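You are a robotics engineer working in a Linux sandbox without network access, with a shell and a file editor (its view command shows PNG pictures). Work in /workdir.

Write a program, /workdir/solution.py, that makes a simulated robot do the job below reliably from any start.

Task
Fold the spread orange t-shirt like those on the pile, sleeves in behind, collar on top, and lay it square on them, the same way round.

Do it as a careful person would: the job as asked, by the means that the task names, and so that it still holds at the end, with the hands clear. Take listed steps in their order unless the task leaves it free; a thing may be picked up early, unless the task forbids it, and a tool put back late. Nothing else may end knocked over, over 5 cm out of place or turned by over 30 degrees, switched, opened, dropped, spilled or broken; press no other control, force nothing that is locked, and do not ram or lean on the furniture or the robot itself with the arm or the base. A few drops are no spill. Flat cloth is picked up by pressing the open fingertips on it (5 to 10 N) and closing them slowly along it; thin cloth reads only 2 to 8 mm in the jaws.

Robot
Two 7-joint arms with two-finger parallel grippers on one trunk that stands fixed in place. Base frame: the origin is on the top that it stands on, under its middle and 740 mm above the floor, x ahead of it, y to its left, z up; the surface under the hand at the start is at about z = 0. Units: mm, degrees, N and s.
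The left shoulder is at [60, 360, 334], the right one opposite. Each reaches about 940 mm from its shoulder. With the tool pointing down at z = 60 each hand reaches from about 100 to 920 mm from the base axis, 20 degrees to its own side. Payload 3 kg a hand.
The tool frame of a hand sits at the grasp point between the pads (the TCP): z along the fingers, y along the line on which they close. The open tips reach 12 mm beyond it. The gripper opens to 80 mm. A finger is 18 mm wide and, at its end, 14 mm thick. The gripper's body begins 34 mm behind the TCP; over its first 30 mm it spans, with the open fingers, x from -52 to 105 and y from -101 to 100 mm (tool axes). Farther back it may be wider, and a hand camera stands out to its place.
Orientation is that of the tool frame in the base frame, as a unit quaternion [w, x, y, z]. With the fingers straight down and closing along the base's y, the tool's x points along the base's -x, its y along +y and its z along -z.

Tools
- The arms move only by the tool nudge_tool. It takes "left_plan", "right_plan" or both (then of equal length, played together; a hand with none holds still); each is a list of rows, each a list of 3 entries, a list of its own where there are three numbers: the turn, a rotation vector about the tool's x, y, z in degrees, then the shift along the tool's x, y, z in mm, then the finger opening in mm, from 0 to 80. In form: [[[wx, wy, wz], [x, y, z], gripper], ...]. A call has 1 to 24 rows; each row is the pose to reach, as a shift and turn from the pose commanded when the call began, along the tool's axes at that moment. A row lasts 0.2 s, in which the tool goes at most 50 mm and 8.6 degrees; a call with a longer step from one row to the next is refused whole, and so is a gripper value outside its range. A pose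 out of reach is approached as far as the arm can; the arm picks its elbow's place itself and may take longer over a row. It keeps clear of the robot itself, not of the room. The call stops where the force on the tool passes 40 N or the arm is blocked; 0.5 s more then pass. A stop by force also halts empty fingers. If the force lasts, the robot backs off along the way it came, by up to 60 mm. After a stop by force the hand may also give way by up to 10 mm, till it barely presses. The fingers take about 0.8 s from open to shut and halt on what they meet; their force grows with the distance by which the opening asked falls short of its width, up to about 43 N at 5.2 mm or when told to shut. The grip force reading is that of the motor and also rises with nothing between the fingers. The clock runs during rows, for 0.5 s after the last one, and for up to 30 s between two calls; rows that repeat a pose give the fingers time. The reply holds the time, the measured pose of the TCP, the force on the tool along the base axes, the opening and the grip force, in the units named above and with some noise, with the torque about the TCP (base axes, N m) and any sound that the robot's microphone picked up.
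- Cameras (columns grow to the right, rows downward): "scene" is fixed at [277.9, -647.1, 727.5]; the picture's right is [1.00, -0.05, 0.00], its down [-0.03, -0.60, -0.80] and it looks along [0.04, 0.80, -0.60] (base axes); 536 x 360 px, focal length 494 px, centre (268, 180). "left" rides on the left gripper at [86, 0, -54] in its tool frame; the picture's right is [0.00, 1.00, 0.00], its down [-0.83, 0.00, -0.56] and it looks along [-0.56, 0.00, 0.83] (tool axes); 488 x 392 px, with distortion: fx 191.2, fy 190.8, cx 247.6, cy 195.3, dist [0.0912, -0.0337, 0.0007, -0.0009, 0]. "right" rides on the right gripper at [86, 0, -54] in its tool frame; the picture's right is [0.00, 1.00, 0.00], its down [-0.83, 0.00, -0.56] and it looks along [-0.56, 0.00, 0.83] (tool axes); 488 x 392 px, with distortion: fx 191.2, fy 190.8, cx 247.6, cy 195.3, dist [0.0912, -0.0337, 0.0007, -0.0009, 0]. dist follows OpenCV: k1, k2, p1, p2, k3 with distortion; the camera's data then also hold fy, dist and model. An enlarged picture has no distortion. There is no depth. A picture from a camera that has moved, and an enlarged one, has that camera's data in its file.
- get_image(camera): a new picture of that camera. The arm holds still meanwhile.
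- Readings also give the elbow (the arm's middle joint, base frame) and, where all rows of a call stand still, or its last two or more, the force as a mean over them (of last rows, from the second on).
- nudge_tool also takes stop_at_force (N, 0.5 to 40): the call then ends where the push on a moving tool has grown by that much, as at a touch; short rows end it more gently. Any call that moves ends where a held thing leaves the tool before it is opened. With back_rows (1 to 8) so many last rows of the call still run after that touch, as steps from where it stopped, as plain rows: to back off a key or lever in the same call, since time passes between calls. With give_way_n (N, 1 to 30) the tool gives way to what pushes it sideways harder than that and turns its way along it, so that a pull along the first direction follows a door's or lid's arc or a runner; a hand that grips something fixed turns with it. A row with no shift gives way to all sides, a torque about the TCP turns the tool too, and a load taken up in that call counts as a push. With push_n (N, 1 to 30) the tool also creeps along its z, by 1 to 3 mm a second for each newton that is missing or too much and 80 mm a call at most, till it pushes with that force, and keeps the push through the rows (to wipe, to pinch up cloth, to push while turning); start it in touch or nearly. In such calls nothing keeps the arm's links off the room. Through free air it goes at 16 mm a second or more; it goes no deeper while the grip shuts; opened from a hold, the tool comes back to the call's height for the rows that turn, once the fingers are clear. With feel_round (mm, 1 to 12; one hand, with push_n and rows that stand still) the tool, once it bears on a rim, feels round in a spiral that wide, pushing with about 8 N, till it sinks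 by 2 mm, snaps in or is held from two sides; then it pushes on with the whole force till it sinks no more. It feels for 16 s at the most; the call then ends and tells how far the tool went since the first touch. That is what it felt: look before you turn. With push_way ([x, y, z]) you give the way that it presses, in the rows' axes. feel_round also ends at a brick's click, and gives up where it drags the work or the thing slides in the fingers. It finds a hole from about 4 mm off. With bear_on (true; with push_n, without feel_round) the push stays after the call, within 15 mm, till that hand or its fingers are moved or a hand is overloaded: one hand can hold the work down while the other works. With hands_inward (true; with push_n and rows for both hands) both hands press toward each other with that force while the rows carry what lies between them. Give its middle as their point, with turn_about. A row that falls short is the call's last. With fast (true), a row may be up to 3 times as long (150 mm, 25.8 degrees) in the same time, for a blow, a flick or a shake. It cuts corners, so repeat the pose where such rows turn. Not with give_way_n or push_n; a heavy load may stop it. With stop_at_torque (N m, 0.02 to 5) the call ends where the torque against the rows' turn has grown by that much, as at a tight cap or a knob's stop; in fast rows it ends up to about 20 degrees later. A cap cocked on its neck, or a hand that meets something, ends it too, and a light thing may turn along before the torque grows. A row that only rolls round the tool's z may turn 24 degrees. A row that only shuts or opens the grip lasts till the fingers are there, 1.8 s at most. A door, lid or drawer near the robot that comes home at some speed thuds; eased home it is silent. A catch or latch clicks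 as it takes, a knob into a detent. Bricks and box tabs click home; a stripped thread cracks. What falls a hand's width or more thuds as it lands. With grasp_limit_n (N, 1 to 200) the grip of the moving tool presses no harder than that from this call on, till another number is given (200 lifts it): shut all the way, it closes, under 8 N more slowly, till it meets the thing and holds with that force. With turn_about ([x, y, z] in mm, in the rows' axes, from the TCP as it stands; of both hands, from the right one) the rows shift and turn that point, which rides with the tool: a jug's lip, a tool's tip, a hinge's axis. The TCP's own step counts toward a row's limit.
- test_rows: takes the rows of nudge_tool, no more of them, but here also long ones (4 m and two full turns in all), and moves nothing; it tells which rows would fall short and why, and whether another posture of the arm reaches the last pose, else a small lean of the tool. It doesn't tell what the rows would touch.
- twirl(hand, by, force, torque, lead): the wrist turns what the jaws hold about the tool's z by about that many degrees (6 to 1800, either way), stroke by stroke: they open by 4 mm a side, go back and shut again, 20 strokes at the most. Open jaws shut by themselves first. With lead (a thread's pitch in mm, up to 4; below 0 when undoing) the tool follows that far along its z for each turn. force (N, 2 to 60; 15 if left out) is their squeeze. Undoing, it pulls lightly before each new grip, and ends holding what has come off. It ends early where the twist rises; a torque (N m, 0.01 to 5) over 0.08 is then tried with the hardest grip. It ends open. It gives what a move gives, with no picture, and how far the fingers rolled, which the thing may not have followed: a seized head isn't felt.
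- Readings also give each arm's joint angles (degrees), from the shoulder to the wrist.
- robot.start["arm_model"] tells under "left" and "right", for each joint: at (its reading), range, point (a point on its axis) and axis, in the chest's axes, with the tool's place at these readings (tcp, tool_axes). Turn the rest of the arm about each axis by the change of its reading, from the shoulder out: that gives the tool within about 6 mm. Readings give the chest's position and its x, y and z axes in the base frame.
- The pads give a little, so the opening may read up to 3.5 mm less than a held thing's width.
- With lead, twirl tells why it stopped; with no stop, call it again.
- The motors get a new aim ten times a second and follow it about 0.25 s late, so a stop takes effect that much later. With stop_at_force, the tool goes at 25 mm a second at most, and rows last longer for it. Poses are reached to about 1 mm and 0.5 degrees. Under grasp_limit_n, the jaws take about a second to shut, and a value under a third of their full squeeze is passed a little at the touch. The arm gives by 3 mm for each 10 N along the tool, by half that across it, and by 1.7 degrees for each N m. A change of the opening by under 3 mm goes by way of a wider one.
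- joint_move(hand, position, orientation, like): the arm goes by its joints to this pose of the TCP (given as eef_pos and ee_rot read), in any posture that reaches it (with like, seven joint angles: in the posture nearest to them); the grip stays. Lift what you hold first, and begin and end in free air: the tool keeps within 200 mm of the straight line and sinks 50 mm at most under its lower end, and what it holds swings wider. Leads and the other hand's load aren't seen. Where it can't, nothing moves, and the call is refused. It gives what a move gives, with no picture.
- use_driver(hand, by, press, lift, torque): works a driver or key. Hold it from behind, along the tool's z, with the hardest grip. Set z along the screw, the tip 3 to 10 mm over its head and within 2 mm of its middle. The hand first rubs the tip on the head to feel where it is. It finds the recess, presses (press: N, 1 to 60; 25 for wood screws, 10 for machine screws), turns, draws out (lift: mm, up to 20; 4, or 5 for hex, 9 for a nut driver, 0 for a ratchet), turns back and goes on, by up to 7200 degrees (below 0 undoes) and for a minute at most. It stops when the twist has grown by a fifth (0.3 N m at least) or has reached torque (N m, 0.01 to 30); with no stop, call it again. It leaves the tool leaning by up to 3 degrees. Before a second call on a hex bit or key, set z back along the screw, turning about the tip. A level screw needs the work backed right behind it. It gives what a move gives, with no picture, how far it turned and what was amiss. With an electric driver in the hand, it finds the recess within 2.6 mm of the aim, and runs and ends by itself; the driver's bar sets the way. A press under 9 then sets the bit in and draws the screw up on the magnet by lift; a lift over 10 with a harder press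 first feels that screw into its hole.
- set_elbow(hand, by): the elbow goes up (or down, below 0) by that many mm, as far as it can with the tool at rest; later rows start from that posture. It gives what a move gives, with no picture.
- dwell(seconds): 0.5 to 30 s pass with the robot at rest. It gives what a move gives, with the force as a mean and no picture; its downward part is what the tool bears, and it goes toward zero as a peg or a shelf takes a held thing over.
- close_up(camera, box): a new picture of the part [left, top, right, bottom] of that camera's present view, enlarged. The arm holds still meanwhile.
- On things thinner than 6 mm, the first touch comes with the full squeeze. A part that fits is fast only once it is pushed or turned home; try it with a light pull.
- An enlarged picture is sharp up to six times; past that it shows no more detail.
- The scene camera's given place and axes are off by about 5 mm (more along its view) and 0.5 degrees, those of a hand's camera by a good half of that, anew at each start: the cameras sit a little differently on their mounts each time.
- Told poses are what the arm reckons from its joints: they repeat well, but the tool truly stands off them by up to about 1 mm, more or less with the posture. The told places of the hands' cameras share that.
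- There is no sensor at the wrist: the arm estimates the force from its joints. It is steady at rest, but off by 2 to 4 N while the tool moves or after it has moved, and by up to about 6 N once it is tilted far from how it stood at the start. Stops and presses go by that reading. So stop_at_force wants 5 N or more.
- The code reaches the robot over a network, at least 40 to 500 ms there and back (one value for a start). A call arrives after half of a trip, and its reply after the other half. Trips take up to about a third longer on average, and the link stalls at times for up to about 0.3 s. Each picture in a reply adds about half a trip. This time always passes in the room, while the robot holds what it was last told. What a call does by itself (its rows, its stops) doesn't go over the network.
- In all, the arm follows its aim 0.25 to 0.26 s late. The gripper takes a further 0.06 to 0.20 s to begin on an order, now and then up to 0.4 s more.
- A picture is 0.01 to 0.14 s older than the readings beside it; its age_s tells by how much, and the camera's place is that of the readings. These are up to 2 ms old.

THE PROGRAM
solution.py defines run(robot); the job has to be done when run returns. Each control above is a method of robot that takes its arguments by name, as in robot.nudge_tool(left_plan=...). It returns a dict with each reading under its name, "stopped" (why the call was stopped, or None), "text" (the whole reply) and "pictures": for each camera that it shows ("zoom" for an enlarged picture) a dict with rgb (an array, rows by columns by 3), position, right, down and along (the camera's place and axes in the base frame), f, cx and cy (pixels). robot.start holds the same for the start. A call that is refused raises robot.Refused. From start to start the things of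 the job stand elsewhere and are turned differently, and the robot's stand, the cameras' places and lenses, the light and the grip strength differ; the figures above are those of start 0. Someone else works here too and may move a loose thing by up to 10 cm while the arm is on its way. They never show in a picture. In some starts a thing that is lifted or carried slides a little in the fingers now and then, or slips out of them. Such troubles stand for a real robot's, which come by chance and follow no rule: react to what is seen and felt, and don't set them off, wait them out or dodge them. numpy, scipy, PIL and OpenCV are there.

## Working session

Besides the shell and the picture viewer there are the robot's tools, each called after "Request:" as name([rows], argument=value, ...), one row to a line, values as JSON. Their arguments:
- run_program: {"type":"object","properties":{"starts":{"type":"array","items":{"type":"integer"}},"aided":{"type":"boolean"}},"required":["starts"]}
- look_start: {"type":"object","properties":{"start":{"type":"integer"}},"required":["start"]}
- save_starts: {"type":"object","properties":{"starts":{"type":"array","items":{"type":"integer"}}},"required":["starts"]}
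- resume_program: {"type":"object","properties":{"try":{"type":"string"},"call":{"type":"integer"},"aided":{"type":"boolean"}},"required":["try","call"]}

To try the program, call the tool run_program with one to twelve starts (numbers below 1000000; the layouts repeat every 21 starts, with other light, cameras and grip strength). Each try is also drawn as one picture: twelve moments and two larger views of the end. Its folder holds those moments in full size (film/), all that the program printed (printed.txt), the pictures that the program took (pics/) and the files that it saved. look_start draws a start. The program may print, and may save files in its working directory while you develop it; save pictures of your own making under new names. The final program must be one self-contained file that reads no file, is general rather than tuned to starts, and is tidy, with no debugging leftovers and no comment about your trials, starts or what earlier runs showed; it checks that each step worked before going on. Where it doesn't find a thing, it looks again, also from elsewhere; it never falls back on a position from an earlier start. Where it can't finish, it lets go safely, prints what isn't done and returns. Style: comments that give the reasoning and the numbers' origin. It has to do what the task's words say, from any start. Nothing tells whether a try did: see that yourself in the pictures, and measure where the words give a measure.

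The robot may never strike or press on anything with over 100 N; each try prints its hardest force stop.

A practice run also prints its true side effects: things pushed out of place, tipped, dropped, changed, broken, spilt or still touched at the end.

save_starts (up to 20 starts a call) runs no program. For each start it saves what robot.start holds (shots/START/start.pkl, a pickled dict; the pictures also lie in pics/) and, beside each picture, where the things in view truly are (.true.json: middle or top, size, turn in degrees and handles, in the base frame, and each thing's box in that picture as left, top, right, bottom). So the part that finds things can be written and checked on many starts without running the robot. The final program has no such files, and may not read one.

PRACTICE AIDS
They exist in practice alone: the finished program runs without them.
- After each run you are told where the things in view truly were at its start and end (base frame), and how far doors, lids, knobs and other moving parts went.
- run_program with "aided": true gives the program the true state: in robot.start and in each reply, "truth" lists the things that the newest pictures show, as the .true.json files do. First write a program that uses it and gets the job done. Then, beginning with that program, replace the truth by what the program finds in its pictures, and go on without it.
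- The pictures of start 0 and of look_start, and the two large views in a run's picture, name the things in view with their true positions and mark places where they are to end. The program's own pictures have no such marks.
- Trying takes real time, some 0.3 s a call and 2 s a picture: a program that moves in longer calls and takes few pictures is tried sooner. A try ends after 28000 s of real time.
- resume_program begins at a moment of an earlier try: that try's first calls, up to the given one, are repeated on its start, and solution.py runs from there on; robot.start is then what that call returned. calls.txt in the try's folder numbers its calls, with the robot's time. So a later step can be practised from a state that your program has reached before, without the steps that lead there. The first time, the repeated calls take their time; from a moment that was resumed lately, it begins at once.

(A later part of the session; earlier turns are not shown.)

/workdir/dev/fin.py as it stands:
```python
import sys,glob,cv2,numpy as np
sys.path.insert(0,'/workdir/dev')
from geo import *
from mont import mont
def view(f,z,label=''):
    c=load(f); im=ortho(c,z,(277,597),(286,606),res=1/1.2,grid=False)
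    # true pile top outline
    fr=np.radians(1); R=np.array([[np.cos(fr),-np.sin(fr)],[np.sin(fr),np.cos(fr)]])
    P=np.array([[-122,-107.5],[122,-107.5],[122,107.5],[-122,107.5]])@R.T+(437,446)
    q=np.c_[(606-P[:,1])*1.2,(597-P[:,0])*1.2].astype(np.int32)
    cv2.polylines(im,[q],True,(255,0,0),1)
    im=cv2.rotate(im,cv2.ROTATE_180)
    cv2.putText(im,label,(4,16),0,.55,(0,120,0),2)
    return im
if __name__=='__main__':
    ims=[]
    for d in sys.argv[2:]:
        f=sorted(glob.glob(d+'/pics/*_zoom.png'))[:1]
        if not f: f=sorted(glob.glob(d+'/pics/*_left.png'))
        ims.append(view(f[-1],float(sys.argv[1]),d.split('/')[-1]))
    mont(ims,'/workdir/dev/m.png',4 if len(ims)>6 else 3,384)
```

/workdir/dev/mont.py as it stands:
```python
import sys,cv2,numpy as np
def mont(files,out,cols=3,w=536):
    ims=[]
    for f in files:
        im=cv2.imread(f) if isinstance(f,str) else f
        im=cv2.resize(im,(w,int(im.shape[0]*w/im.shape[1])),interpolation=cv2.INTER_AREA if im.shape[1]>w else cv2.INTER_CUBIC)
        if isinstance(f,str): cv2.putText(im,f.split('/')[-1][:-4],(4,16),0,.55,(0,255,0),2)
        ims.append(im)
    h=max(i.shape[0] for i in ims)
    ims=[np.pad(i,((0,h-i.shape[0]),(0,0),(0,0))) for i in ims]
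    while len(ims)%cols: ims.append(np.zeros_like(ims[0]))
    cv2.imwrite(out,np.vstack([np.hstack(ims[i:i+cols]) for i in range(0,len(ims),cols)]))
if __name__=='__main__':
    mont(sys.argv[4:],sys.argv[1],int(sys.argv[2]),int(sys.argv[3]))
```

Request:
run_program(starts=[339,340,341,342,343,344,345,346,347,348,349,350], aided=true)

```text
start 339: the program ran to its end; ended at 192 s after 93 calls; force stops 0; side effects: none; picture: runs/022_start339/film.png
truly, at the start (base frame, mm): spread orange t-shirt middle [376.0, -28.0, 2.0], its own corners (two of the hem, then the upper outer ends) [[99.0, 126.0, 2.0], [137.0, -237.0, 3.0], [531.0, -288.0, 3.0], [473.0, 258.0, 3.0]], the middle of its top edge [599.0, -5.0, 2.0], 100% lying open
truly, at the end (base frame, mm): spread orange t-shirt middle [442.0, 448.0, 53.0], its own corners (two of the hem, then the upper outer ends) [[320.0, 379.0, 47.0], [317.0, 478.0, 48.0], [389.0, 427.0, 47.0], [397.0, 461.0, 54.0]], the middle of its top edge [323.0, 456.0, 52.0], 28% lying open; folded orange t-shirt middle [447.0, 446.0, 31.0], turned 91.0 degrees; folded orange t-shirt middle [449.0, 443.0, 10.0], turned 88.0 degrees
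# final a -4 246 of 234 l -111 111 yaw 1.0 [193. 192. 194. 198. 204. 210. 214. 219. 221.] logo [  0. -16.] rim 35 top 37

start 340: the program ran to its end; ended at 187 s after 95 calls; force stops 0; side effects: none; picture: runs/022_start340/film.png
truly, at the start (base frame, mm): spread orange t-shirt middle [319.0, -55.0, 2.0], its own corners (two of the hem, then the upper outer ends) [[50.0, 112.0, 2.0], [70.0, -252.0, 3.0], [461.0, -322.0, 3.0], [430.0, 226.0, 3.0]], the middle of its top edge [543.0, -43.0, 2.0], 100% lying open; folded orange t-shirt middle [437.0, 446.0, 31.0], turned 91.0 degrees; folded orange t-shirt middle [440.0, 442.0, 10.0], turned 89.0 degrees
truly, at the end (base frame, mm): spread orange t-shirt middle [443.0, 450.0, 52.0], its own corners (two of the hem, then the upper outer ends) [[314.0, 390.0, 38.0], [318.0, 487.0, 49.0], [398.0, 420.0, 47.0], [407.0, 499.0, 56.0]], the middle of its top edge [328.0, 457.0, 48.0], 28% lying open; folded orange t-shirt middle [446.0, 446.0, 31.0], turned 91.0 degrees; folded orange t-shirt middle [449.0, 443.0, 10.0], turned 88.0 degrees
# final a -3 243 of 235 l -118 110 yaw 0.1 [196. 194. 199. 208. 213. 217. 223. 227. 227.] logo [  5. -11.] rim 30 top 38

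start 341: the program ran to its end; ended at 186 s after 95 calls; force stops 1, the hardest at 40 N; side effects: none; picture: runs/022_start341/film.png
truly, at the start (base frame, mm): spread orange t-shirt middle [366.0, -11.0, 2.0], its own corners (two of the hem, then the upper outer ends) [[80.0, 128.0, 2.0], [139.0, -232.0, 3.0], [535.0, -261.0, 3.0], [447.0, 281.0, 3.0]], the middle of its top edge [587.0, 25.0, 2.0], 100% lying open; folded orange t-shirt middle [437.0, 446.0, 31.0], turned 91.0 degrees; folded orange t-shirt middle [440.0, 442.0, 10.0], turned 89.0 degrees
truly, at the end (base frame, mm): spread orange t-shirt middle [441.0, 451.0, 54.0], its own corners (two of the hem, then the upper outer ends) [[309.0, 398.0, 47.0], [312.0, 503.0, 48.0], [397.0, 460.0, 51.0], [404.0, 495.0, 55.0]], the middle of its top edge [324.0, 448.0, 54.0], 27% lying open; folded orange t-shirt middle [443.0, 446.0, 31.0], turned 91.0 degrees; folded orange t-shirt middle [445.0, 442.0, 10.0], turned 89.0 degrees
# final a 1 245 of 235 l -110 105 yaw 0.2 [196. 194. 197. 200. 204. 208. 212. 215. 214.] logo [  9. -11.] rim 31 top 37

start 342: the program ran to its end; ended at 177 s after 92 calls; force stops 0; side effects: none; picture: runs/022_start342/film.png
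truly, at the start (base frame, mm): spread orange t-shirt middle [311.0, -55.0, 2.0], its own corners (two of the hem, then the upper outer ends) [[57.0, 135.0, 2.0], [46.0, -229.0, 3.0], [429.0, -334.0, 3.0], [446.0, 215.0, 3.0]], the middle of its top edge [535.0, -62.0, 2.0], 100% lying open; folded orange t-shirt middle [437.0, 446.0, 31.0], turned 91.0 degrees; folded orange t-shirt middle [440.0, 442.0, 10.0], turned 89.0 degrees
truly, at the end (base frame, mm): spread orange t-shirt middle [445.0, 451.0, 53.0], its own corners (two of the hem, then the upper outer ends) [[317.0, 367.0, 56.0], [330.0, 486.0, 51.0], [389.0, 416.0, 47.0], [403.0, 484.0, 55.0]], the middle of its top edge [327.0, 454.0, 50.0], 28% lying open; folded orange t-shirt middle [446.0, 446.0, 31.0], turned 91.0 degrees; folded orange t-shirt middle [448.0, 442.0, 10.0], turned 89.0 degrees
# final a -5 243 of 234 l -119 113 yaw -0.3 [200. 197. 201. 208. 213. 218. 224. 229. 231.] logo [  6. -15.] rim 26 top 37

start 343: the program ran to its end; ended at 158 s after 92 calls; force stops 0; side effects: none; picture: runs/022_start343/film.png
truly, at the start (base frame, mm): spread orange t-shirt middle [366.0, -12.0, 2.0], its own corners (two of the hem, then the upper outer ends) [[98.0, 158.0, 2.0], [115.0, -206.0, 3.0], [506.0, -280.0, 3.0], [480.0, 268.0, 3.0]], the middle of its top edge [590.0, -1.0, 2.0], 100% lying open; folded orange t-shirt middle [437.0, 446.0, 31.0], turned 91.0 degrees; folded orange t-shirt middle [440.0, 442.0, 10.0], turned 89.0 degrees
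truly, at the end (base frame, mm): spread orange t-shirt middle [441.0, 451.0, 53.0], its own corners (two of the hem, then the upper outer ends) [[315.0, 386.0, 54.0], [315.0, 499.0, 51.0], [392.0, 442.0, 47.0], [399.0, 462.0, 52.0]], the middle of its top edge [325.0, 459.0, 52.0], 28% lying open; folded orange t-shirt middle [439.0, 446.0, 31.0], turned 91.0 degrees; folded orange t-shirt middle [442.0, 442.0, 10.0], turned 89.0 degrees
# final a -2 247 of 236 l -120 116 yaw 1.6 [204. 209. 208. 216. 223. 227. 230. 233. 235.] logo [  8. -21.] rim 34 top 37
Not done: the shirt's size is 25 mm off the pile's.

start 344: the program ran to its end; ended at 198 s after 94 calls; force stops 0; side effects: none; picture: runs/022_start344/film.png
truly, at the start (base frame, mm): spread orange t-shirt middle [307.0, -22.0, 2.0], its own corners (two of the hem, then the upper outer ends) [[49.0, 162.0, 2.0], [46.0, -203.0, 3.0], [432.0, -297.0, 3.0], [436.0, 251.0, 3.0]], the middle of its top edge [531.0, -24.0, 2.0], 100% lying open; folded orange t-shirt middle [437.0, 446.0, 31.0], turned 91.0 degrees; folded orange t-shirt middle [440.0, 442.0, 10.0], turned 89.0 degrees
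truly, at the end (base frame, mm): spread orange t-shirt middle [440.0, 449.0, 54.0], its own corners (two of the hem, then the upper outer ends) [[314.0, 361.0, 51.0], [316.0, 492.0, 49.0], [389.0, 441.0, 47.0], [395.0, 458.0, 52.0]], the middle of its top edge [324.0, 457.0, 48.0], 28% lying open; folded orange t-shirt middle [447.0, 447.0, 31.0], turned 91.0 degrees; folded orange t-shirt middle [449.0, 443.0, 10.0], turned 89.0 degrees
# final a -1 248 of 236 l -122 108 yaw -2.7 [202. 198. 204. 211. 220. 224. 227. 230. 228.] logo [ 10. -19.] rim 26 top 36

start 345: the program ran to its end; ended at 184 s after 94 calls; force stops 0; side effects: none; picture: runs/022_start345/film.png
truly, at the start (base frame, mm): spread orange t-shirt middle [302.0, -63.0, 2.0], its own corners (two of the hem, then the upper outer ends) [[60.0, 143.0, 2.0], [27.0, -220.0, 3.0], [403.0, -348.0, 3.0], [454.0, 199.0, 3.0]], the middle of its top edge [525.0, -84.0, 2.0], 100% lying open; folded orange t-shirt middle [437.0, 446.0, 31.0], turned 91.0 degrees; folded orange t-shirt middle [440.0, 442.0, 10.0], turned 89.0 degrees
truly, at the end (base frame, mm): spread orange t-shirt middle [443.0, 448.0, 53.0], its own corners (two of the hem, then the upper outer ends) [[319.0, 401.0, 47.0], [310.0, 515.0, 40.0], [401.0, 440.0, 47.0], [395.0, 468.0, 49.0]], the middle of its top edge [330.0, 446.0, 50.0], 27% lying open; folded orange t-shirt middle [448.0, 447.0, 31.0], turned 91.0 degrees; folded orange t-shirt middle [450.0, 443.0, 10.0], turned 88.0 degrees
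# final a -2 242 of 235 l -109 120 yaw 3.5 [195. 192. 197. 203. 210. 215. 221. 226. 229.] logo [  4. -11.] rim 34 top 37

start 346: the program ran to its end; ended at 171 s after 93 calls; force stops 0; side effects: none; picture: runs/022_start346/film.png
truly, at the start (base frame, mm): spread orange t-shirt middle [343.0, -13.0, 2.0], its own corners (two of the hem, then the upper outer ends) [[75.0, 157.0, 2.0], [93.0, -207.0, 3.0], [483.0, -280.0, 3.0], [456.0, 268.0, 3.0]], the middle of its top edge [567.0, -2.0, 2.0], 100% lying open; folded orange t-shirt middle [437.0, 446.0, 31.0], turned 91.0 degrees; folded orange t-shirt middle [440.0, 442.0, 10.0], turned 89.0 degrees
truly, at the end (base frame, mm): spread orange t-shirt middle [443.0, 452.0, 53.0], its own corners (two of the hem, then the upper outer ends) [[317.0, 394.0, 43.0], [322.0, 488.0, 46.0], [396.0, 466.0, 49.0], [397.0, 477.0, 63.0]], the middle of its top edge [326.0, 449.0, 49.0], 28% lying open; folded orange t-shirt middle [447.0, 446.0, 31.0], turned 92.0 degrees; folded orange t-shirt middle [449.0, 442.0, 10.0], turned 89.0 degrees
# final a -4 244 of 235 l -113 115 yaw 3.6 [207. 199. 203. 209. 214. 220. 225. 227. 224.] logo [  6. -15.] rim 32 top 37

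start 347: the program ran to its end; ended at 171 s after 94 calls; force stops 0; side effects: none; picture: runs/022_start347/film.png
truly, at the start (base frame, mm): spread orange t-shirt middle [295.0, -31.0, 2.0], its own corners (two of the hem, then the upper outer ends) [[40.0, 157.0, 2.0], [31.0, -207.0, 3.0], [415.0, -309.0, 3.0], [428.0, 240.0, 3.0]], the middle of its top edge [519.0, -37.0, 2.0], 100% lying open; folded orange t-shirt middle [437.0, 446.0, 31.0], turned 91.0 degrees; folded orange t-shirt middle [440.0, 442.0, 10.0], turned 89.0 degrees
truly, at the end (base frame, mm): spread orange t-shirt middle [442.0, 450.0, 53.0], its own corners (two of the hem, then the upper outer ends) [[320.0, 394.0, 43.0], [317.0, 489.0, 49.0], [390.0, 444.0, 51.0], [398.0, 463.0, 54.0]], the middle of its top edge [326.0, 450.0, 49.0], 28% lying open; folded orange t-shirt middle [446.0, 446.0, 31.0], turned 91.0 degrees; folded orange t-shirt middle [449.0, 442.0, 10.0], turned 89.0 degrees
# final a -2 246 of 235 l -117 112 yaw 1.2 [201. 202. 207. 213. 218. 224. 228. 229. 226.] logo [  9. -13.] rim 37 top 37

start 348: the program ran to its end; ended at 186 s after 93 calls; force stops 0; side effects: none; picture: runs/022_start348/film.png
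truly, at the start (base frame, mm): spread orange t-shirt middle [354.0, 7.0, 2.0], its own corners (two of the hem, then the upper outer ends) [[77.0, 162.0, 2.0], [114.0, -201.0, 3.0], [508.0, -253.0, 3.0], [452.0, 293.0, 3.0]], the middle of its top edge [577.0, 30.0, 2.0], 100% lying open; folded orange t-shirt middle [437.0, 446.0, 31.0], turned 91.0 degrees; folded orange t-shirt middle [440.0, 442.0, 10.0], turned 89.0 degrees
truly, at the end (base frame, mm): spread orange t-shirt middle [439.0, 447.0, 54.0], its own corners (two of the hem, then the upper outer ends) [[311.0, 409.0, 50.0], [314.0, 477.0, 52.0], [399.0, 414.0, 54.0], [401.0, 491.0, 63.0]], the middle of its top edge [322.0, 446.0, 57.0], 27% lying open; folded orange t-shirt middle [441.0, 446.0, 31.0], turned 91.0 degrees; folded orange t-shirt middle [443.0, 442.0, 10.0], turned 89.0 degrees
# final a 0 249 of 236 l -108 111 yaw 1.4 [193. 193. 196. 198. 205. 209. 213. 217. 216.] logo [ 9. -8.] rim 31 top 37

start 349: the program ran to its end; ended at 165 s after 94 calls; force stops 1, the hardest at 40 N; side effects: none; picture: runs/022_start349/film.png
truly, at the start (base frame, mm): spread orange t-shirt middle [327.0, 1.0, 2.0], its own corners (two of the hem, then the upper outer ends) [[39.0, 135.0, 2.0], [103.0, -224.0, 3.0], [499.0, -248.0, 3.0], [404.0, 293.0, 3.0]], the middle of its top edge [548.0, 39.0, 2.0], 100% lying open; folded orange t-shirt middle [437.0, 446.0, 31.0], turned 91.0 degrees; folded orange t-shirt middle [440.0, 442.0, 10.0], turned 89.0 degrees
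truly, at the end (base frame, mm): spread orange t-shirt middle [444.0, 451.0, 55.0], its own corners (two of the hem, then the upper outer ends) [[326.0, 407.0, 45.0], [317.0, 485.0, 51.0], [399.0, 435.0, 47.0], [389.0, 442.0, 69.0]], the middle of its top edge [331.0, 451.0, 48.0], 27% lying open; folded orange t-shirt middle [444.0, 446.0, 31.0], turned 91.0 degrees; folded orange t-shirt middle [447.0, 442.0, 10.0], turned 89.0 degrees
# final a -4 243 of 235 l -113 103 yaw -1.0 [199. 198. 204. 209. 213. 214. 214. 213. 211.] logo [  6. -13.] rim 34 top 38

start 350: the program ran to its end; ended at 168 s after 96 calls; force stops 0; side effects: none; picture: runs/022_start350/film.png
truly, at the start (base frame, mm): spread orange t-shirt middle [308.0, -31.0, 2.0], its own corners (two of the hem, then the upper outer ends) [[52.0, 156.0, 2.0], [45.0, -208.0, 3.0], [429.0, -308.0, 3.0], [440.0, 241.0, 3.0]], the middle of its top edge [532.0, -35.0, 2.0], 100% lying open; folded orange t-shirt middle [437.0, 446.0, 31.0], turned 91.0 degrees; folded orange t-shirt middle [440.0, 442.0, 10.0], turned 89.0 degrees
truly, at the end (base frame, mm): spread orange t-shirt middle [440.0, 452.0, 53.0], its own corners (two of the hem, then the upper outer ends) [[317.0, 407.0, 45.0], [316.0, 485.0, 51.0], [389.0, 428.0, 51.0], [399.0, 479.0, 56.0]], the middle of its top edge [325.0, 454.0, 56.0], 27% lying open; folded orange t-shirt middle [443.0, 446.0, 31.0], turned 91.0 degrees; folded orange t-shirt middle [445.0, 443.0, 10.0], turned 89.0 degrees
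# final a 0 246 of 235 l -117 105 yaw -1.1 [198. 198. 201. 210. 213. 217. 220. 222. 221.] logo [  8. -12.] rim 32 top 38
```

```bash
cd /workdir && python3 dev/fin.py 55 runs/022_start3*; for s in 341 349; do echo == $s; grep -v truth runs/022_start$s/log.txt | tail -14 | cut -c1-250; tail -8 runs/022_start$s/calls.txt | cut -c1-150; done
```

```text
== 341
[74] rows=1 P t=153.9 real=1133  | [364, -17, 19] F6.8 w7.9 g15.4 J[-62, -51, 133, 135, 78, 15, 7] | [480, -15, 19] F8.4 w9.6 g23.6 J[17, 41, 19, 111, 1, 50, -147]
[75] rows=12  t=157.0 real=1196  | [362, -17, 303] F-2.5 w7.7 g14.8 J[-21, -48, 73, 140, 41, 50, 25] | [479, -15, 303] F-2.1 w9.1 g23.2 J[11, 14, 26, 105, 8, 83, -145]
[76] rows=20  t=162.5 real=1308  | [328, 503, 306] F-0.2 w7.3 g14.0 J[-18, -38, -18, 156, 6, 72, -124] | [326, 386, 306] F-1.1 w8.7 g22.2 J[57, 36, 16, 80, 0, 43, -23]
# drift [ 2. -2.]
[85] rows=3  t=166.1 real=1393  | [293, 504, 305] F0.4 w7.3 g13.4 J[-21, -32, -14, 151, 1, 86, -118] | [296, 386, 307] F-1.8 w8.6 g21.3 J[52, 38, 22, 76, 14, 52, -26]
[86] rows=14  t=169.7 real=1492  | [406, 505, 187] F0.9 w7.3 g14.1 J[-13, -4, -14, 144, 12, 62, -122] | [408, 388, 186] F-0.1 w8.6 g22.2 J[50, 57, 20, 60, 11, 52, -35]
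[87] rows=14  t=173.2 real=1629  | [523, 507, 69] F3.0 w7.4 g14.4 J[-14, 22, -7, 132, 36, 39, -141] | [525, 389, 70] F1.5 w8.6 g21.8 J[49, 82, 20, 36, 8, 36, -49]
[88] rows=1  t=174.5 real=1662  | [524, 507, 70] F1.0 w50.4 g0.0 J[-14, 22, -7, 132, 36, 39, -141] | [525, 390, 69] F-0.1 w50.0 g0.1 J[49, 83, 20, 35, 8, 36, -50]
[89] rows=2  t=175.7 real=1684  | [528, 508, 136] F0.2 w50.4 g0.1 J[-13, 13, -9, 133, 29, 46, -134] | [530, 390, 137] F-0.6 w50.1 g0.0 J[47, 72, 20, 44, 8, 37, -48]
[90] rows=16  t=179.8 real=1690  | [505, 446, 342] F-1.3 w80.0 g0.1 J[-8, -6, -2, 122, -4, 82, -8] | [478, -260, 281] F0.6 w80.0 g0.0 J[38, -18, -24, 145, -9, 52, 21]
# final a 1 245 of 235 l -110 105 yaw 0.2 [196. 194. 197. 200. 204. 208. 212. 215. 214.] logo [  9. -11.] rim 31 top 37
The shirt lies folded on the pile.
[93] rows=1  t=181.3 real=1694  | [505, 446, 342] F-1.2 w80.0 g0.1 J[-8, -6, -2, 122, -4, 82, -8] | [479, -260, 281] F0.3 w80.0 g0.1 J[38, -18, -24, 144, -9, 53, 20]
[94] rows=17  t=185.5 real=1699  | [505, 446, 342] F-0.6 w80.0 g0.1 J[-8, -6, -2, 122, -4, 82, -8] | [438, 234, 111] F1.0 w80.0 g0.0 J[51, 38, 9, 106, 53, 15, -83]
88 174.5 s nudge_tool
89 175.7 s nudge_tool
90 179.8 s nudge_tool
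91 180.0 s get_image
92 180.3 s close_up
93 181.3 s nudge_tool
94 185.5 s nudge_tool
95 185.7 s close_up
== 349
[73] rows=1 P t=136.7 real=1099  | [363, -16, 19] F7.1 w6.6 g34.6 J[-62, -51, 132, 135, 80, 15, 4] | [479, -16, 19] F8.4 w8.4 g34.1 J[13, 42, 23, 111, -3, 50, -144]
[74] rows=12  t=139.7 real=1175  | [361, -16, 306] F-1.5 w6.3 g34.1 J[-21, -48, 72, 140, 41, 50, 24] | [478, -18, 306] F-2.0 w8.4 g33.7 J[5, 14, 32, 105, 7, 82, -144]
[75] rows=20  t=144.3 real=1290  | [325, 506, 309] F1.6 w6.3 g33.5 J[-18, -38, -19, 156, 6, 72, -123] | [326, 388, 309] F0.2 w8.1 g31.5 J[54, 37, 20, 79, -3, 44, -21]
# drift [-6.  4.]
[84] rows=3  t=146.3 real=1336  | [294, 504, 309] F0.5 w6.3 g33.5 J[-20, -32, -15, 150, 1, 86, -117] | [296, 386, 311] F-1.9 w7.8 g30.5 J[48, 39, 28, 76, 9, 52, -24]
[85] rows=14  t=149.7 real=1436  | [405, 506, 187] F1.4 w6.3 g33.2 J[-13, -4, -15, 144, 12, 62, -122] | [406, 389, 187] F0.9 w7.8 g31.1 J[47, 58, 24, 60, 6, 51, -33]
[86] rows=14  t=153.2 real=1565  | [524, 510, 72] F1.6 w6.3 g33.7 J[-14, 22, -8, 132, 36, 39, -140] | [526, 390, 72] F0.0 w7.8 g31.0 J[48, 84, 24, 33, 3, 37, -48]
[87] rows=1  t=154.4 real=1602  | [523, 511, 72] F0.5 w50.4 g0.0 J[-14, 22, -8, 132, 36, 39, -140] | [526, 390, 72] F0.9 w49.5 g0.2 J[48, 84, 24, 32, 2, 38, -48]
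[88] rows=2  t=155.4 real=1625  | [526, 509, 138] F0.7 w50.4 g0.1 J[-12, 13, -10, 133, 30, 45, -134] | [529, 391, 137] F-0.3 w49.5 g0.1 J[45, 73, 23, 45, 3, 36, -46]
[89] rows=16  t=159.5 real=1630  | [503, 448, 342] F-0.5 w80.1 g0.0 J[-8, -6, -2, 122, -3, 82, -9] | [482, -260, 279] F0.5 w79.5 g0.0 J[33, -16, -19, 144, -6, 52, 18]
# final a -4 243 of 235 l -113 103 yaw -1.0 [199. 198. 204. 209. 213. 214. 214. 213. 211.] logo [  6. -13.] rim 34 top 38
The shirt lies folded on the pile.
[92] rows=1  t=160.6 real=1634  | [503, 449, 342] F-1.5 w80.1 g0.0 J[-8, -6, -2, 122, -3, 82, -9] | [482, -260, 280] F0.4 w79.5 g0.0 J[33, -16, -19, 144, -6, 52, 18]
[93] rows=17  t=164.7 real=1638  | [503, 449, 342] F-0.6 w80.1 g0.1 J[-8, -6, -2, 122, -3, 82, -9] | [437, 235, 110] F-1.3 w79.5 g0.0 J[46, 38, 14, 106, 47, 13, -79]
87 154.4 s nudge_tool
88 155.4 s nudge_tool
89 159.5 s nudge_tool
90 159.6 s get_image
91 159.8 s close_up
92 160.6 s nudge_tool
93 164.7 s nudge_tool
94 164.8 s close_up
```

View /workdir/dev/m.png

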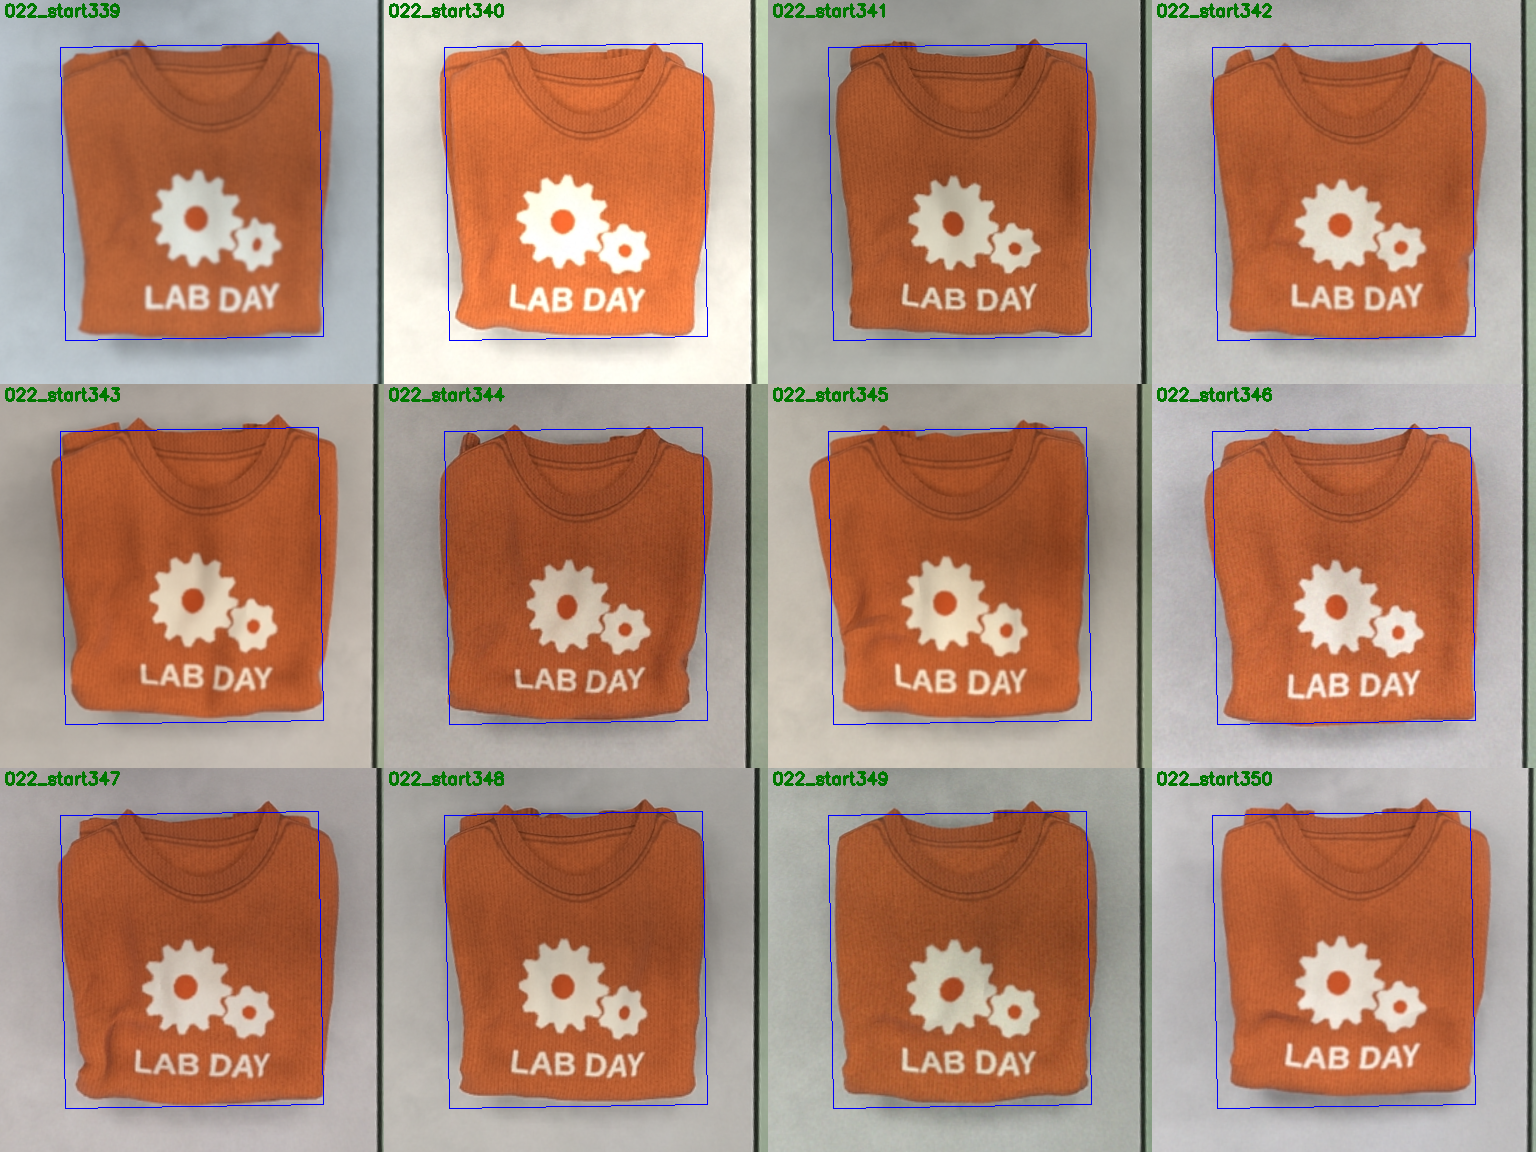

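```bash
cd /workdir && for s in 341 349; do echo == $s; grep -v truth runs/022_start$s/log.txt | grep -n -i -B2 -A2 "stop\|force\|setback" | cut -c1-260; cat runs/022_start$s/printed.txt | head; head -c 400 runs/022_start$s/calls.txt; grep -i "stop" runs/022_start$s/calls.txt; done;  grep -v truth runs/022_start341/log.txt | cut -c1-200 | sed -n 14,70p
```

```text
== 341
9-[16] rows=12 P t=36.8 real=42  | [439, 445, 68] F0.6 w80.0 g0.1 J[9, 11, -18, 157, 16, 14, -24] | [480, -260, 280] F-0.4 w80.0 g0.0 J[2, -16, 11, 144, 4, 52, 10]
10-[17] rows=12 P t=39.8 real=45  | [438, 446, 53] F1.3 w80.0 g0.0 J[7, 14, -15, 156, 19, 11, -27] | [480, -260, 280] F-0.2 w80.0 g0.1 J[2, -16, 11, 144, 4, 52, 10]
11:[18] rows=12 P t=42.7 real=52 stopped in row 12 (left hand): the force on the tool passed its limit at 40 N (the readings are from after the stop); the commanded pose is now the measured one | [438, 446, 50] F2.3 w80.0 g0.0 J[6, 14, -14, 156, 20, 11, -27] |
12-[19] rows=12 P t=45.8 real=59  | [438, 446, 49] F7.8 w79.9 g0.0 J[6, 15, -14, 156, 20, 10, -28] | [480, -260, 280] F-0.3 w80.0 g0.0 J[2, -16, 11, 144, 4, 52, 10]
13-[20] rows=2  t=46.9 real=61  | [438, 446, 107] F0.5 w80.0 g0.1 J[13, 2, -25, 158, 2, 20, -15] | [480, -260, 340] F-0.4 w80.0 g0.3 J[3, -21, 10, 139, 4, 61, 10]
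# final a 1 245 of 235 l -110 105 yaw 0.2 [196. 194. 197. 200. 204. 208. 212. 215. 214.] logo [  9. -11.] rim 31 top 37
1 3.2 s nudge_tool
2 3.4 s get_image
3 9.8 s nudge_tool
4 9.9 s get_image
5 15.6 s nudge_tool
6 15.8 s get_image
7 17.2 s nudge_tool
8 17.4 s get_image
9 19.9 s nudge_tool
10 20.1 s get_image
11 23.5 s nudge_tool
12 23.6 s get_image
13 30.0 s nudge_tool
14 30.2 s get_image
15 33.7 s nudge_tool
16 36.8 s nudge_tool
17 39.8 s nudge_tool
18 42.7 s nudge_tool
19 45.8 s nudge_tool
20 46.9 s nudge_tool
== 349
10-[17] rows=12 P t=36.4 real=45  | [437, 447, 52] F2.5 w80.1 g0.0 J[2, 14, -12, 157, 15, 10, -24] | [480, -260, 280] F-1.4 w80.1 g0.0 J[2, -16, 11, 144, 4, 52, 10]
11-[18] rows=12 P t=39.4 real=51  | [436, 447, 50] F7.0 w80.1 g0.0 J[2, 14, -11, 157, 16, 10, -24] | [480, -260, 280] F-1.3 w80.1 g0.0 J[2, -16, 11, 144, 4, 52, 10]
12:[19] rows=12 P t=41.1 real=56 stopped in row 6 (left hand): the force on the tool passed its limit at 40 N (the readings are from after the stop); the commanded pose is now the measured one | [436, 447, 50] F3.8 w80.1 g0.1 J[2, 14, -11, 157, 16, 10, -24] | 
13-[20] rows=2  t=42.1 real=58  | [436, 447, 110] F-0.6 w80.1 g0.0 J[8, 1, -20, 159, 1, 20, -13] | [479, -260, 341] F-1.2 w80.1 g0.0 J[2, -21, 10, 139, 4, 62, 10]
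14-[21] rows=6  t=43.9 real=60  | [503, 448, 342] F-1.2 w80.1 g0.0 J[8, -6, -17, 122, -5, 82, -8] | [480, -260, 280] F0.6 w80.1 g0.1 J[2, -16, 11, 144, 4, 52, 10]
# final a -4 243 of 235 l -113 103 yaw -1.0 [199. 198. 204. 209. 213. 214. 214. 213. 211.] logo [  6. -13.] rim 34 top 38
1 2.4 s nudge_tool
2 2.5 s get_image
3 8.0 s nudge_tool
4 8.1 s get_image
5 13.5 s nudge_tool
6 13.6 s get_image
7 14.9 s nudge_tool
8 15.0 s get_image
9 17.4 s nudge_tool
10 17.5 s get_image
11 21.4 s nudge_tool
12 21.5 s get_image
13 26.9 s nudge_tool
14 27.0 s get_image
15 30.4 s nudge_tool
16 33.4 s nudge_tool
17 36.4 s nudge_tool
18 39.4 s nudge_tool
19 41.1 s nudge_tool
20 42.1 s nudge_tool
[21] rows=6  t=48.8 real=63  | [504, 446, 342] F-0.7 w80.0 g0.0 J[13, -6, -22, 121, -5, 82, -7] | [480, -260, 280] F-0.6 w80.0 g0.1 J[3, -16, 11, 144, 4, 52, 10]
# shape 235 long origin [556.4 448.5] yaw -179.2 [191. 195. 199. 204. 205. 206. 207. 207. 206.] logo [68.  8.]
[23] rows=8  t=51.4 real=66  | [459, 280, 280] F0.6 w80.0 g0.0 J[22, -21, -10, 148, -4, 52, 15] | [405, -30, 532] F-1.7 w80.0 g0.1 J[13, -5, 24, 92, 13, 106, 39]
# shape 492 long origin [110.5 -53. ] yaw 9.3 [359. 360. 358. 359. 358. 450. 517. 505. 326.] logo [323.   1.]
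[25] rows=11  t=54.8 real=70  | [518, 149, 110] F0.2 w30.4 g0.2 J[28, 15, -3, 137, 1, 28, 33] | [561, -112, 110] F-0.5 w30.0 g0.2 J[11, 23, 15, 125, -10, 33, 24]
# drift [4. 6.]
[27] rows=3  t=56.4 real=75  | [519, 148, 19] F1.6 w30.4 g0.0 J[27, 29, -2, 134, 2, 17, 32] | [562, -113, 18] F0.4 w30.0 g0.0 J[14, 35, 10, 122, -15, 24, 27]
[28] rows=3 P t=57.7 real=90  | [519, 148, 15] F3.7 w30.4 g0.0 J[27, 30, -2, 134, 2, 17, 32] | [562, -113, 14] F8.9 w30.0 g0.1 J[15, 36, 10, 122, -15, 23, 27]
[29] rows=3 P t=59.0 real=114  | [519, 148, 15] F7.1 w30.4 g0.0 J[27, 30, -2, 134, 2, 17, 32] | [562, -113, 15] F7.3 w30.0 g0.1 J[15, 36, 10, 122, -15, 23, 27]
[30] rows=6 P t=60.9 real=149  | [567, 98, 15] F4.8 w30.3 g0.1 J[27, 36, 0, 120, 0, 24, 28] | [567, -168, 15] F4.9 w30.0 g0.2 J[11, 34, 8, 126, -13, 21, 30]
[31] rows=2  t=62.1 real=162  | [567, 98, 72] F0.1 w30.4 g0.1 J[27, 28, 0, 122, 0, 30, 28] | [567, -169, 72] F-0.5 w30.0 g0.1 J[10, 25, 10, 128, -10, 27, 28]
[32] rows=12  t=65.9 real=166  | [461, 280, 280] F0.5 w79.9 g0.0 J[17, -20, -6, 148, -3, 52, 14] | [407, -30, 532] F-1.5 w79.8 g0.1 J[15, -4, 22, 92, 13, 107, 39]
# shape 491 long origin [133. -35.] yaw 0.0 [358. 358. 358. 358. 358. 448. 515. 508. 326.] logo [322.   1.]
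[34] rows=14  t=70.1 real=171  | [146, -132, 112] F0.2 w36.3 g0.0 J[49, 17, 29, 137, -6, 29, 82] | [589, -130, 110] F-0.1 w35.6 g0.1 J[10, 25, 13, 122, -10, 34, 30]
# drift [-2.  2.]
[36] rows=3  t=71.8 real=179  | [148, -133, 18] F0.0 w36.3 g0.1 J[56, 31, 19, 134, -16, 19, 88] | [588, -132, 18] F0.4 w35.6 g0.0 J[13, 37, 10, 119, -13, 25, 32]
[37] rows=3 P t=73.1 real=197  | [148, -133, 15] F6.8 w36.4 g0.6 J[57, 32, 19, 134, -16, 18, 89] | [589, -132, 15] F7.6 w35.6 g0.0 J[13, 37, 10, 119, -13, 25, 32]
[38] rows=1 P t=78.8 real=298  | [148, -133, 15] F7.3 w4.0 g23.9 J[57, 32, 19, 134, -16, 18, 88] | [589, -131, 15] F7.1 w4.0 g4.3 J[13, 37, 10, 119, -13, 25, 32]
[39] rows=11  t=81.6 real=360  | [146, 35, 194] F-1.9 w3.9 g23.9 J[46, -25, 32, 164, 27, 43, 54] | [589, 34, 192] F-0.1 w3.9 g4.8 J[23, 29, 15, 101, -9, 52, 42]
[40] rows=15  t=85.3 real=432  | [147, -150, 24] F0.4 w4.0 g23.7 J[55, 32, 22, 131, -18, 21, 91] | [590, -150, 25] F-0.2 w3.9 g4.2 J[12, 35, 9, 121, -12, 25, 30]
[41] rows=1  t=86.6 real=456  | [147, -149, 24] F-0.2 w30.0 g0.0 J[55, 32, 22, 131, -18, 21, 91] | [590, -150, 25] F-0.5 w29.9 g0.0 J[12, 35, 9, 121, -12, 25, 30]
[42] rows=2  t=87.7 real=473  | [147, -149, 79] F-1.1 w30.0 g0.0 J[50, 24, 27, 133, -13, 27, 88] | [589, -150, 80] F0.9 w29.9 g0.1 J[11, 28, 11, 123, -10, 30, 29]
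[43] rows=13  t=91.0 real=477  | [461, 278, 281] F-0.2 w79.6 g0.0 J[10, -20, 2, 148, 1, 53, 11] | [406, -30, 532] F-0.9 w80.0 g0.1 J[16, -4, 22, 92, 13, 106, 39]
# shape 490 long origin [ 131.7 -168.7] yaw 0.7 [277. 277. 278. 278. 279. 324. 356. 357. 263.] logo [325. 101.]
[45] rows=12  t=94.3 real=482  | [147, 28, 108] F-0.3 w36.0 g0.0 J[39, -5, 39, 165, 21, 21, 59] | [582, 33, 109] F-0.1 w35.7 g0.0 J[21, 36, 17, 102, -15, 44, 46]
# drift [0. 0.]
[47] rows=3  t=96.8 real=499  | [146, 30, 18] F-0.1 w36.0 g0.1 J[52, 19, 16, 162, -13, 2, 81] | [584, 34, 17] F-0.3 w35.7 g0.1 J[24, 47, 14, 100, -18, 35, 47]
[48] rows=3 P t=98.0 real=519  | [146, 29, 15] F3.6 w36.0 g0.1 J[53, 19, 15, 162, -13, 2, 81] | [585, 35, 15] F6.6 w35.8 g0.2 J[24, 47, 14, 100, -18, 35, 47]
[49] rows=3 P t=99.3 real=541  | [146, 29, 15] F2.2 w36.0 g0.1 J[53, 19, 15, 162, -13, 2, 81] | [585, 35, 15] F6.9 w35.8 g0.1 J[24, 47, 14, 100, -18, 35, 47]
[50] rows=3 P t=100.6 real=563  | [146, 29, 15] F15.3 w36.0 g0.1 J[53, 20, 15, 162, -13, 1, 81] | [585, 35, 15] F6.7 w35.8 g0.1 J[24, 47, 14, 100, -18, 35, 47]
[51] rows=1 P t=106.2 real=672  | [146, 29, 15] F7.0 w4.2 g4.8 J[52, 20, 16, 162, -13, 2, 81] | [585, 35, 15] F6.8 w4.2 g7.2 J[24, 47, 14, 99, -17, 35, 47]
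[52] rows=11  t=109.1 real=727  | [146, -135, 193] F0.1 w3.9 g4.1 J[42, 6, 37, 135, 2, 41, 78] | [587, -131, 191] F-0.5 w4.1 g7.2 J[6, 16, 18, 121, -7, 44, 27]
[53] rows=15  t=112.8 real=795  | [145, 32, 28] F0.0 w3.9 g4.0 J[49, 16, 19, 163, -12, 3, 81] | [586, 36, 27] F0.0 w4.1 g7.5 J[24, 46, 13, 100, -17, 37, 46]
[54] rows=1  t=114.1 real=818  | [145, 31, 28] F-0.7 w29.9 g0.1 J[49, 16, 19, 163, -12, 3, 81] | [585, 37, 27] F-0.1 w30.1 g0.0 J[24, 46, 13, 100, -17, 36, 46]
[55] rows=2  t=115.1 real=825  | [146, 31, 82] F-2.5 w29.9 g0.1 J[27, 2, 49, 166, 12, 14, 64] | [585, 36, 82] F-0.3 w30.1 g0.0 J[23, 40, 15, 102, -15, 41, 45]
[56] rows=12  t=118.2 real=828  | [458, 282, 281] F-1.6 w79.7 g0.0 J[-3, -22, 14, 148, 6, 53, 6] | [405, -30, 532] F-0.4 w79.6 g0.0 J[14, -5, 23, 92, 13, 106, 39]
# shape 491 long origin [131.4 -62.6] yaw 1.5 [204. 202. 202. 202. 200. 198. 196. 198. 197.] logo [327.   1.]
[58] rows=13  t=121.8 real=835  | [331, 59, 189] F0.7 w79.7 g0.2 J[11, -13, 39, 154, 13, 36, 39] | [560, -30, 300] F-0.6 w79.6 g0.0 J[12, 11, 23, 110, -5, 60, -53]
[59] rows=13  t=125.1 real=839  | [202, -61, 109] F0.6 w79.7 g0.0 J[23, 12, 45, 148, -21, 25, 88] | [551, -52, 109] F0.5 w79.6 g0.0 J[2, 29, 30, 120, -22, 37, -134]
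# drift [0. 4.]
[61] rows=3  t=126.8 real=849  | [202, -61, 21] F0.6 w79.7 g0.0 J[37, 28, 26, 142, -46, 17, 106] | [554, -52, 22] F0.2 w79.6 g0.1 J[8, 40, 22, 117, -30, 29, -129]
[62] rows=3 P t=128.0 real=876  | [201, -61, 17] F4.6 w79.7 g0.1 J[38, 29, 25, 142, -46, 16, 107] | [554, -52, 17] F6.4 w79.5 g0.1 J[8, 40, 22, 116, -31, 29, -129]
[63] rows=20 P t=132.7 real=989  | [419, 166, 17] F8.0 w79.7 g0.0 J[-12, 28, 29, 147, -56, 16, -20] | [421, -185, 17] F6.4 w79.4 g0.1 J[20, 22, 3, 153, -10, 5, -57]
[64] rows=2  t=133.8 real=1010  | [419, 166, 85] F-0.7 w79.7 g0.0 J[-29, 15, 50, 153, -33, 21, -38] | [419, -186, 84] F0.3 w79.6 g0.0 J[15, 8, 10, 156, -4, 16, -61]
[65] rows=13  t=137.1 real=1013  | [461, 280, 281] F-1.1 w79.7 g0.0 J[-44, -34, 53, 147, 31, 59, -12] | [407, -29, 533] F-1.3 w79.6 g0.1 J[17, -4, 20, 92, 12, 106, 39]
# shape 491 long origin [419.2 235.3] yaw -89.6 [205. 200. 201. 201. 200. 198. 197. 199. 199.] logo [325.   2.]
[67] rows=8  t=140.4 real=1017  | [505, 446, 341] F0.7 w79.7 g0.0 J[-62, -9, 50, 121, 3, 82, -14] | [479, -258, 278] F1.2 w79.6 g0.0 J[7, -16, 7, 144, 3, 52, 11]
# shape 235 long origin [556.5 448.7] yaw -179.2 [191. 195. 199. 204. 205. 206. 207. 207. 206.] logo [68.  8.]
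[69] rows=14  t=144.4 real=1023  | [462, 291, 284] F0.0 w75.7 g0.2 J[-45, -32, 52, 146, 29, 61, -14] | [528, -31, 299] F-0.8 w75.6 g0.0 J[21, 6, 14, 116, -2, 58, -66]
[70] rows=14  t=148.6 real=1027  | [361, -14, 128] F-0.9 w75.7 g0.1 J[-41, -47, 107, 143, 64, 28, 16] | [482, -17, 129] F-1.7 w75.6 g0.1 J[14, 28, 23, 112, 4, 61, -147]
# drift [2. 8.]
[72] rows=3  t=150.2 real=1036  | [362, -17, 23] F0.9 w75.7 g0.0 J[-62, -50, 132, 136, 77, 15, 7] | [481, -16, 22] F-1.0 w75.6 g0.1 J[18, 40, 19, 110, 1, 51, -147]
[73] rows=3 P t=151.5 real=1061  | [363, -17, 19] F4.6 w75.7 g0.1 J[-62, -50, 133, 135, 78, 15, 6] | [480, -16, 19] F8.0 w75.6 g0.1 J[18, 41, 19, 111, 1, 50, -147]
[74] rows=1 P t=153.9 real=1133  | [364, -17, 19] F6.8 w7.9 g15.4 J[-62, -51, 133, 135, 78, 15, 7] | [480, -15, 19] F8.4 w9.6 g23.6 J[17, 41, 19, 111, 1, 50, -147]
[75] rows=12  t=157.0 real=1196  | [362, -17, 303] F-2.5 w7.7 g14.8 J[-21, -48, 73, 140, 41, 50, 25] | [479, -15, 303] F-2.1 w9.1 g23.2 J[11, 14, 26, 105, 8, 83, -145]
[76] rows=20  t=162.5 real=1308  | [328, 503, 306] F-0.2 w7.3 g14.0 J[-18, -38, -18, 156, 6, 72, -124] | [326, 386, 306] F-1.1 w8.7 g22.2 J[57, 36, 16, 80, 0, 43, -23]
# drift [ 2. -2.]
```

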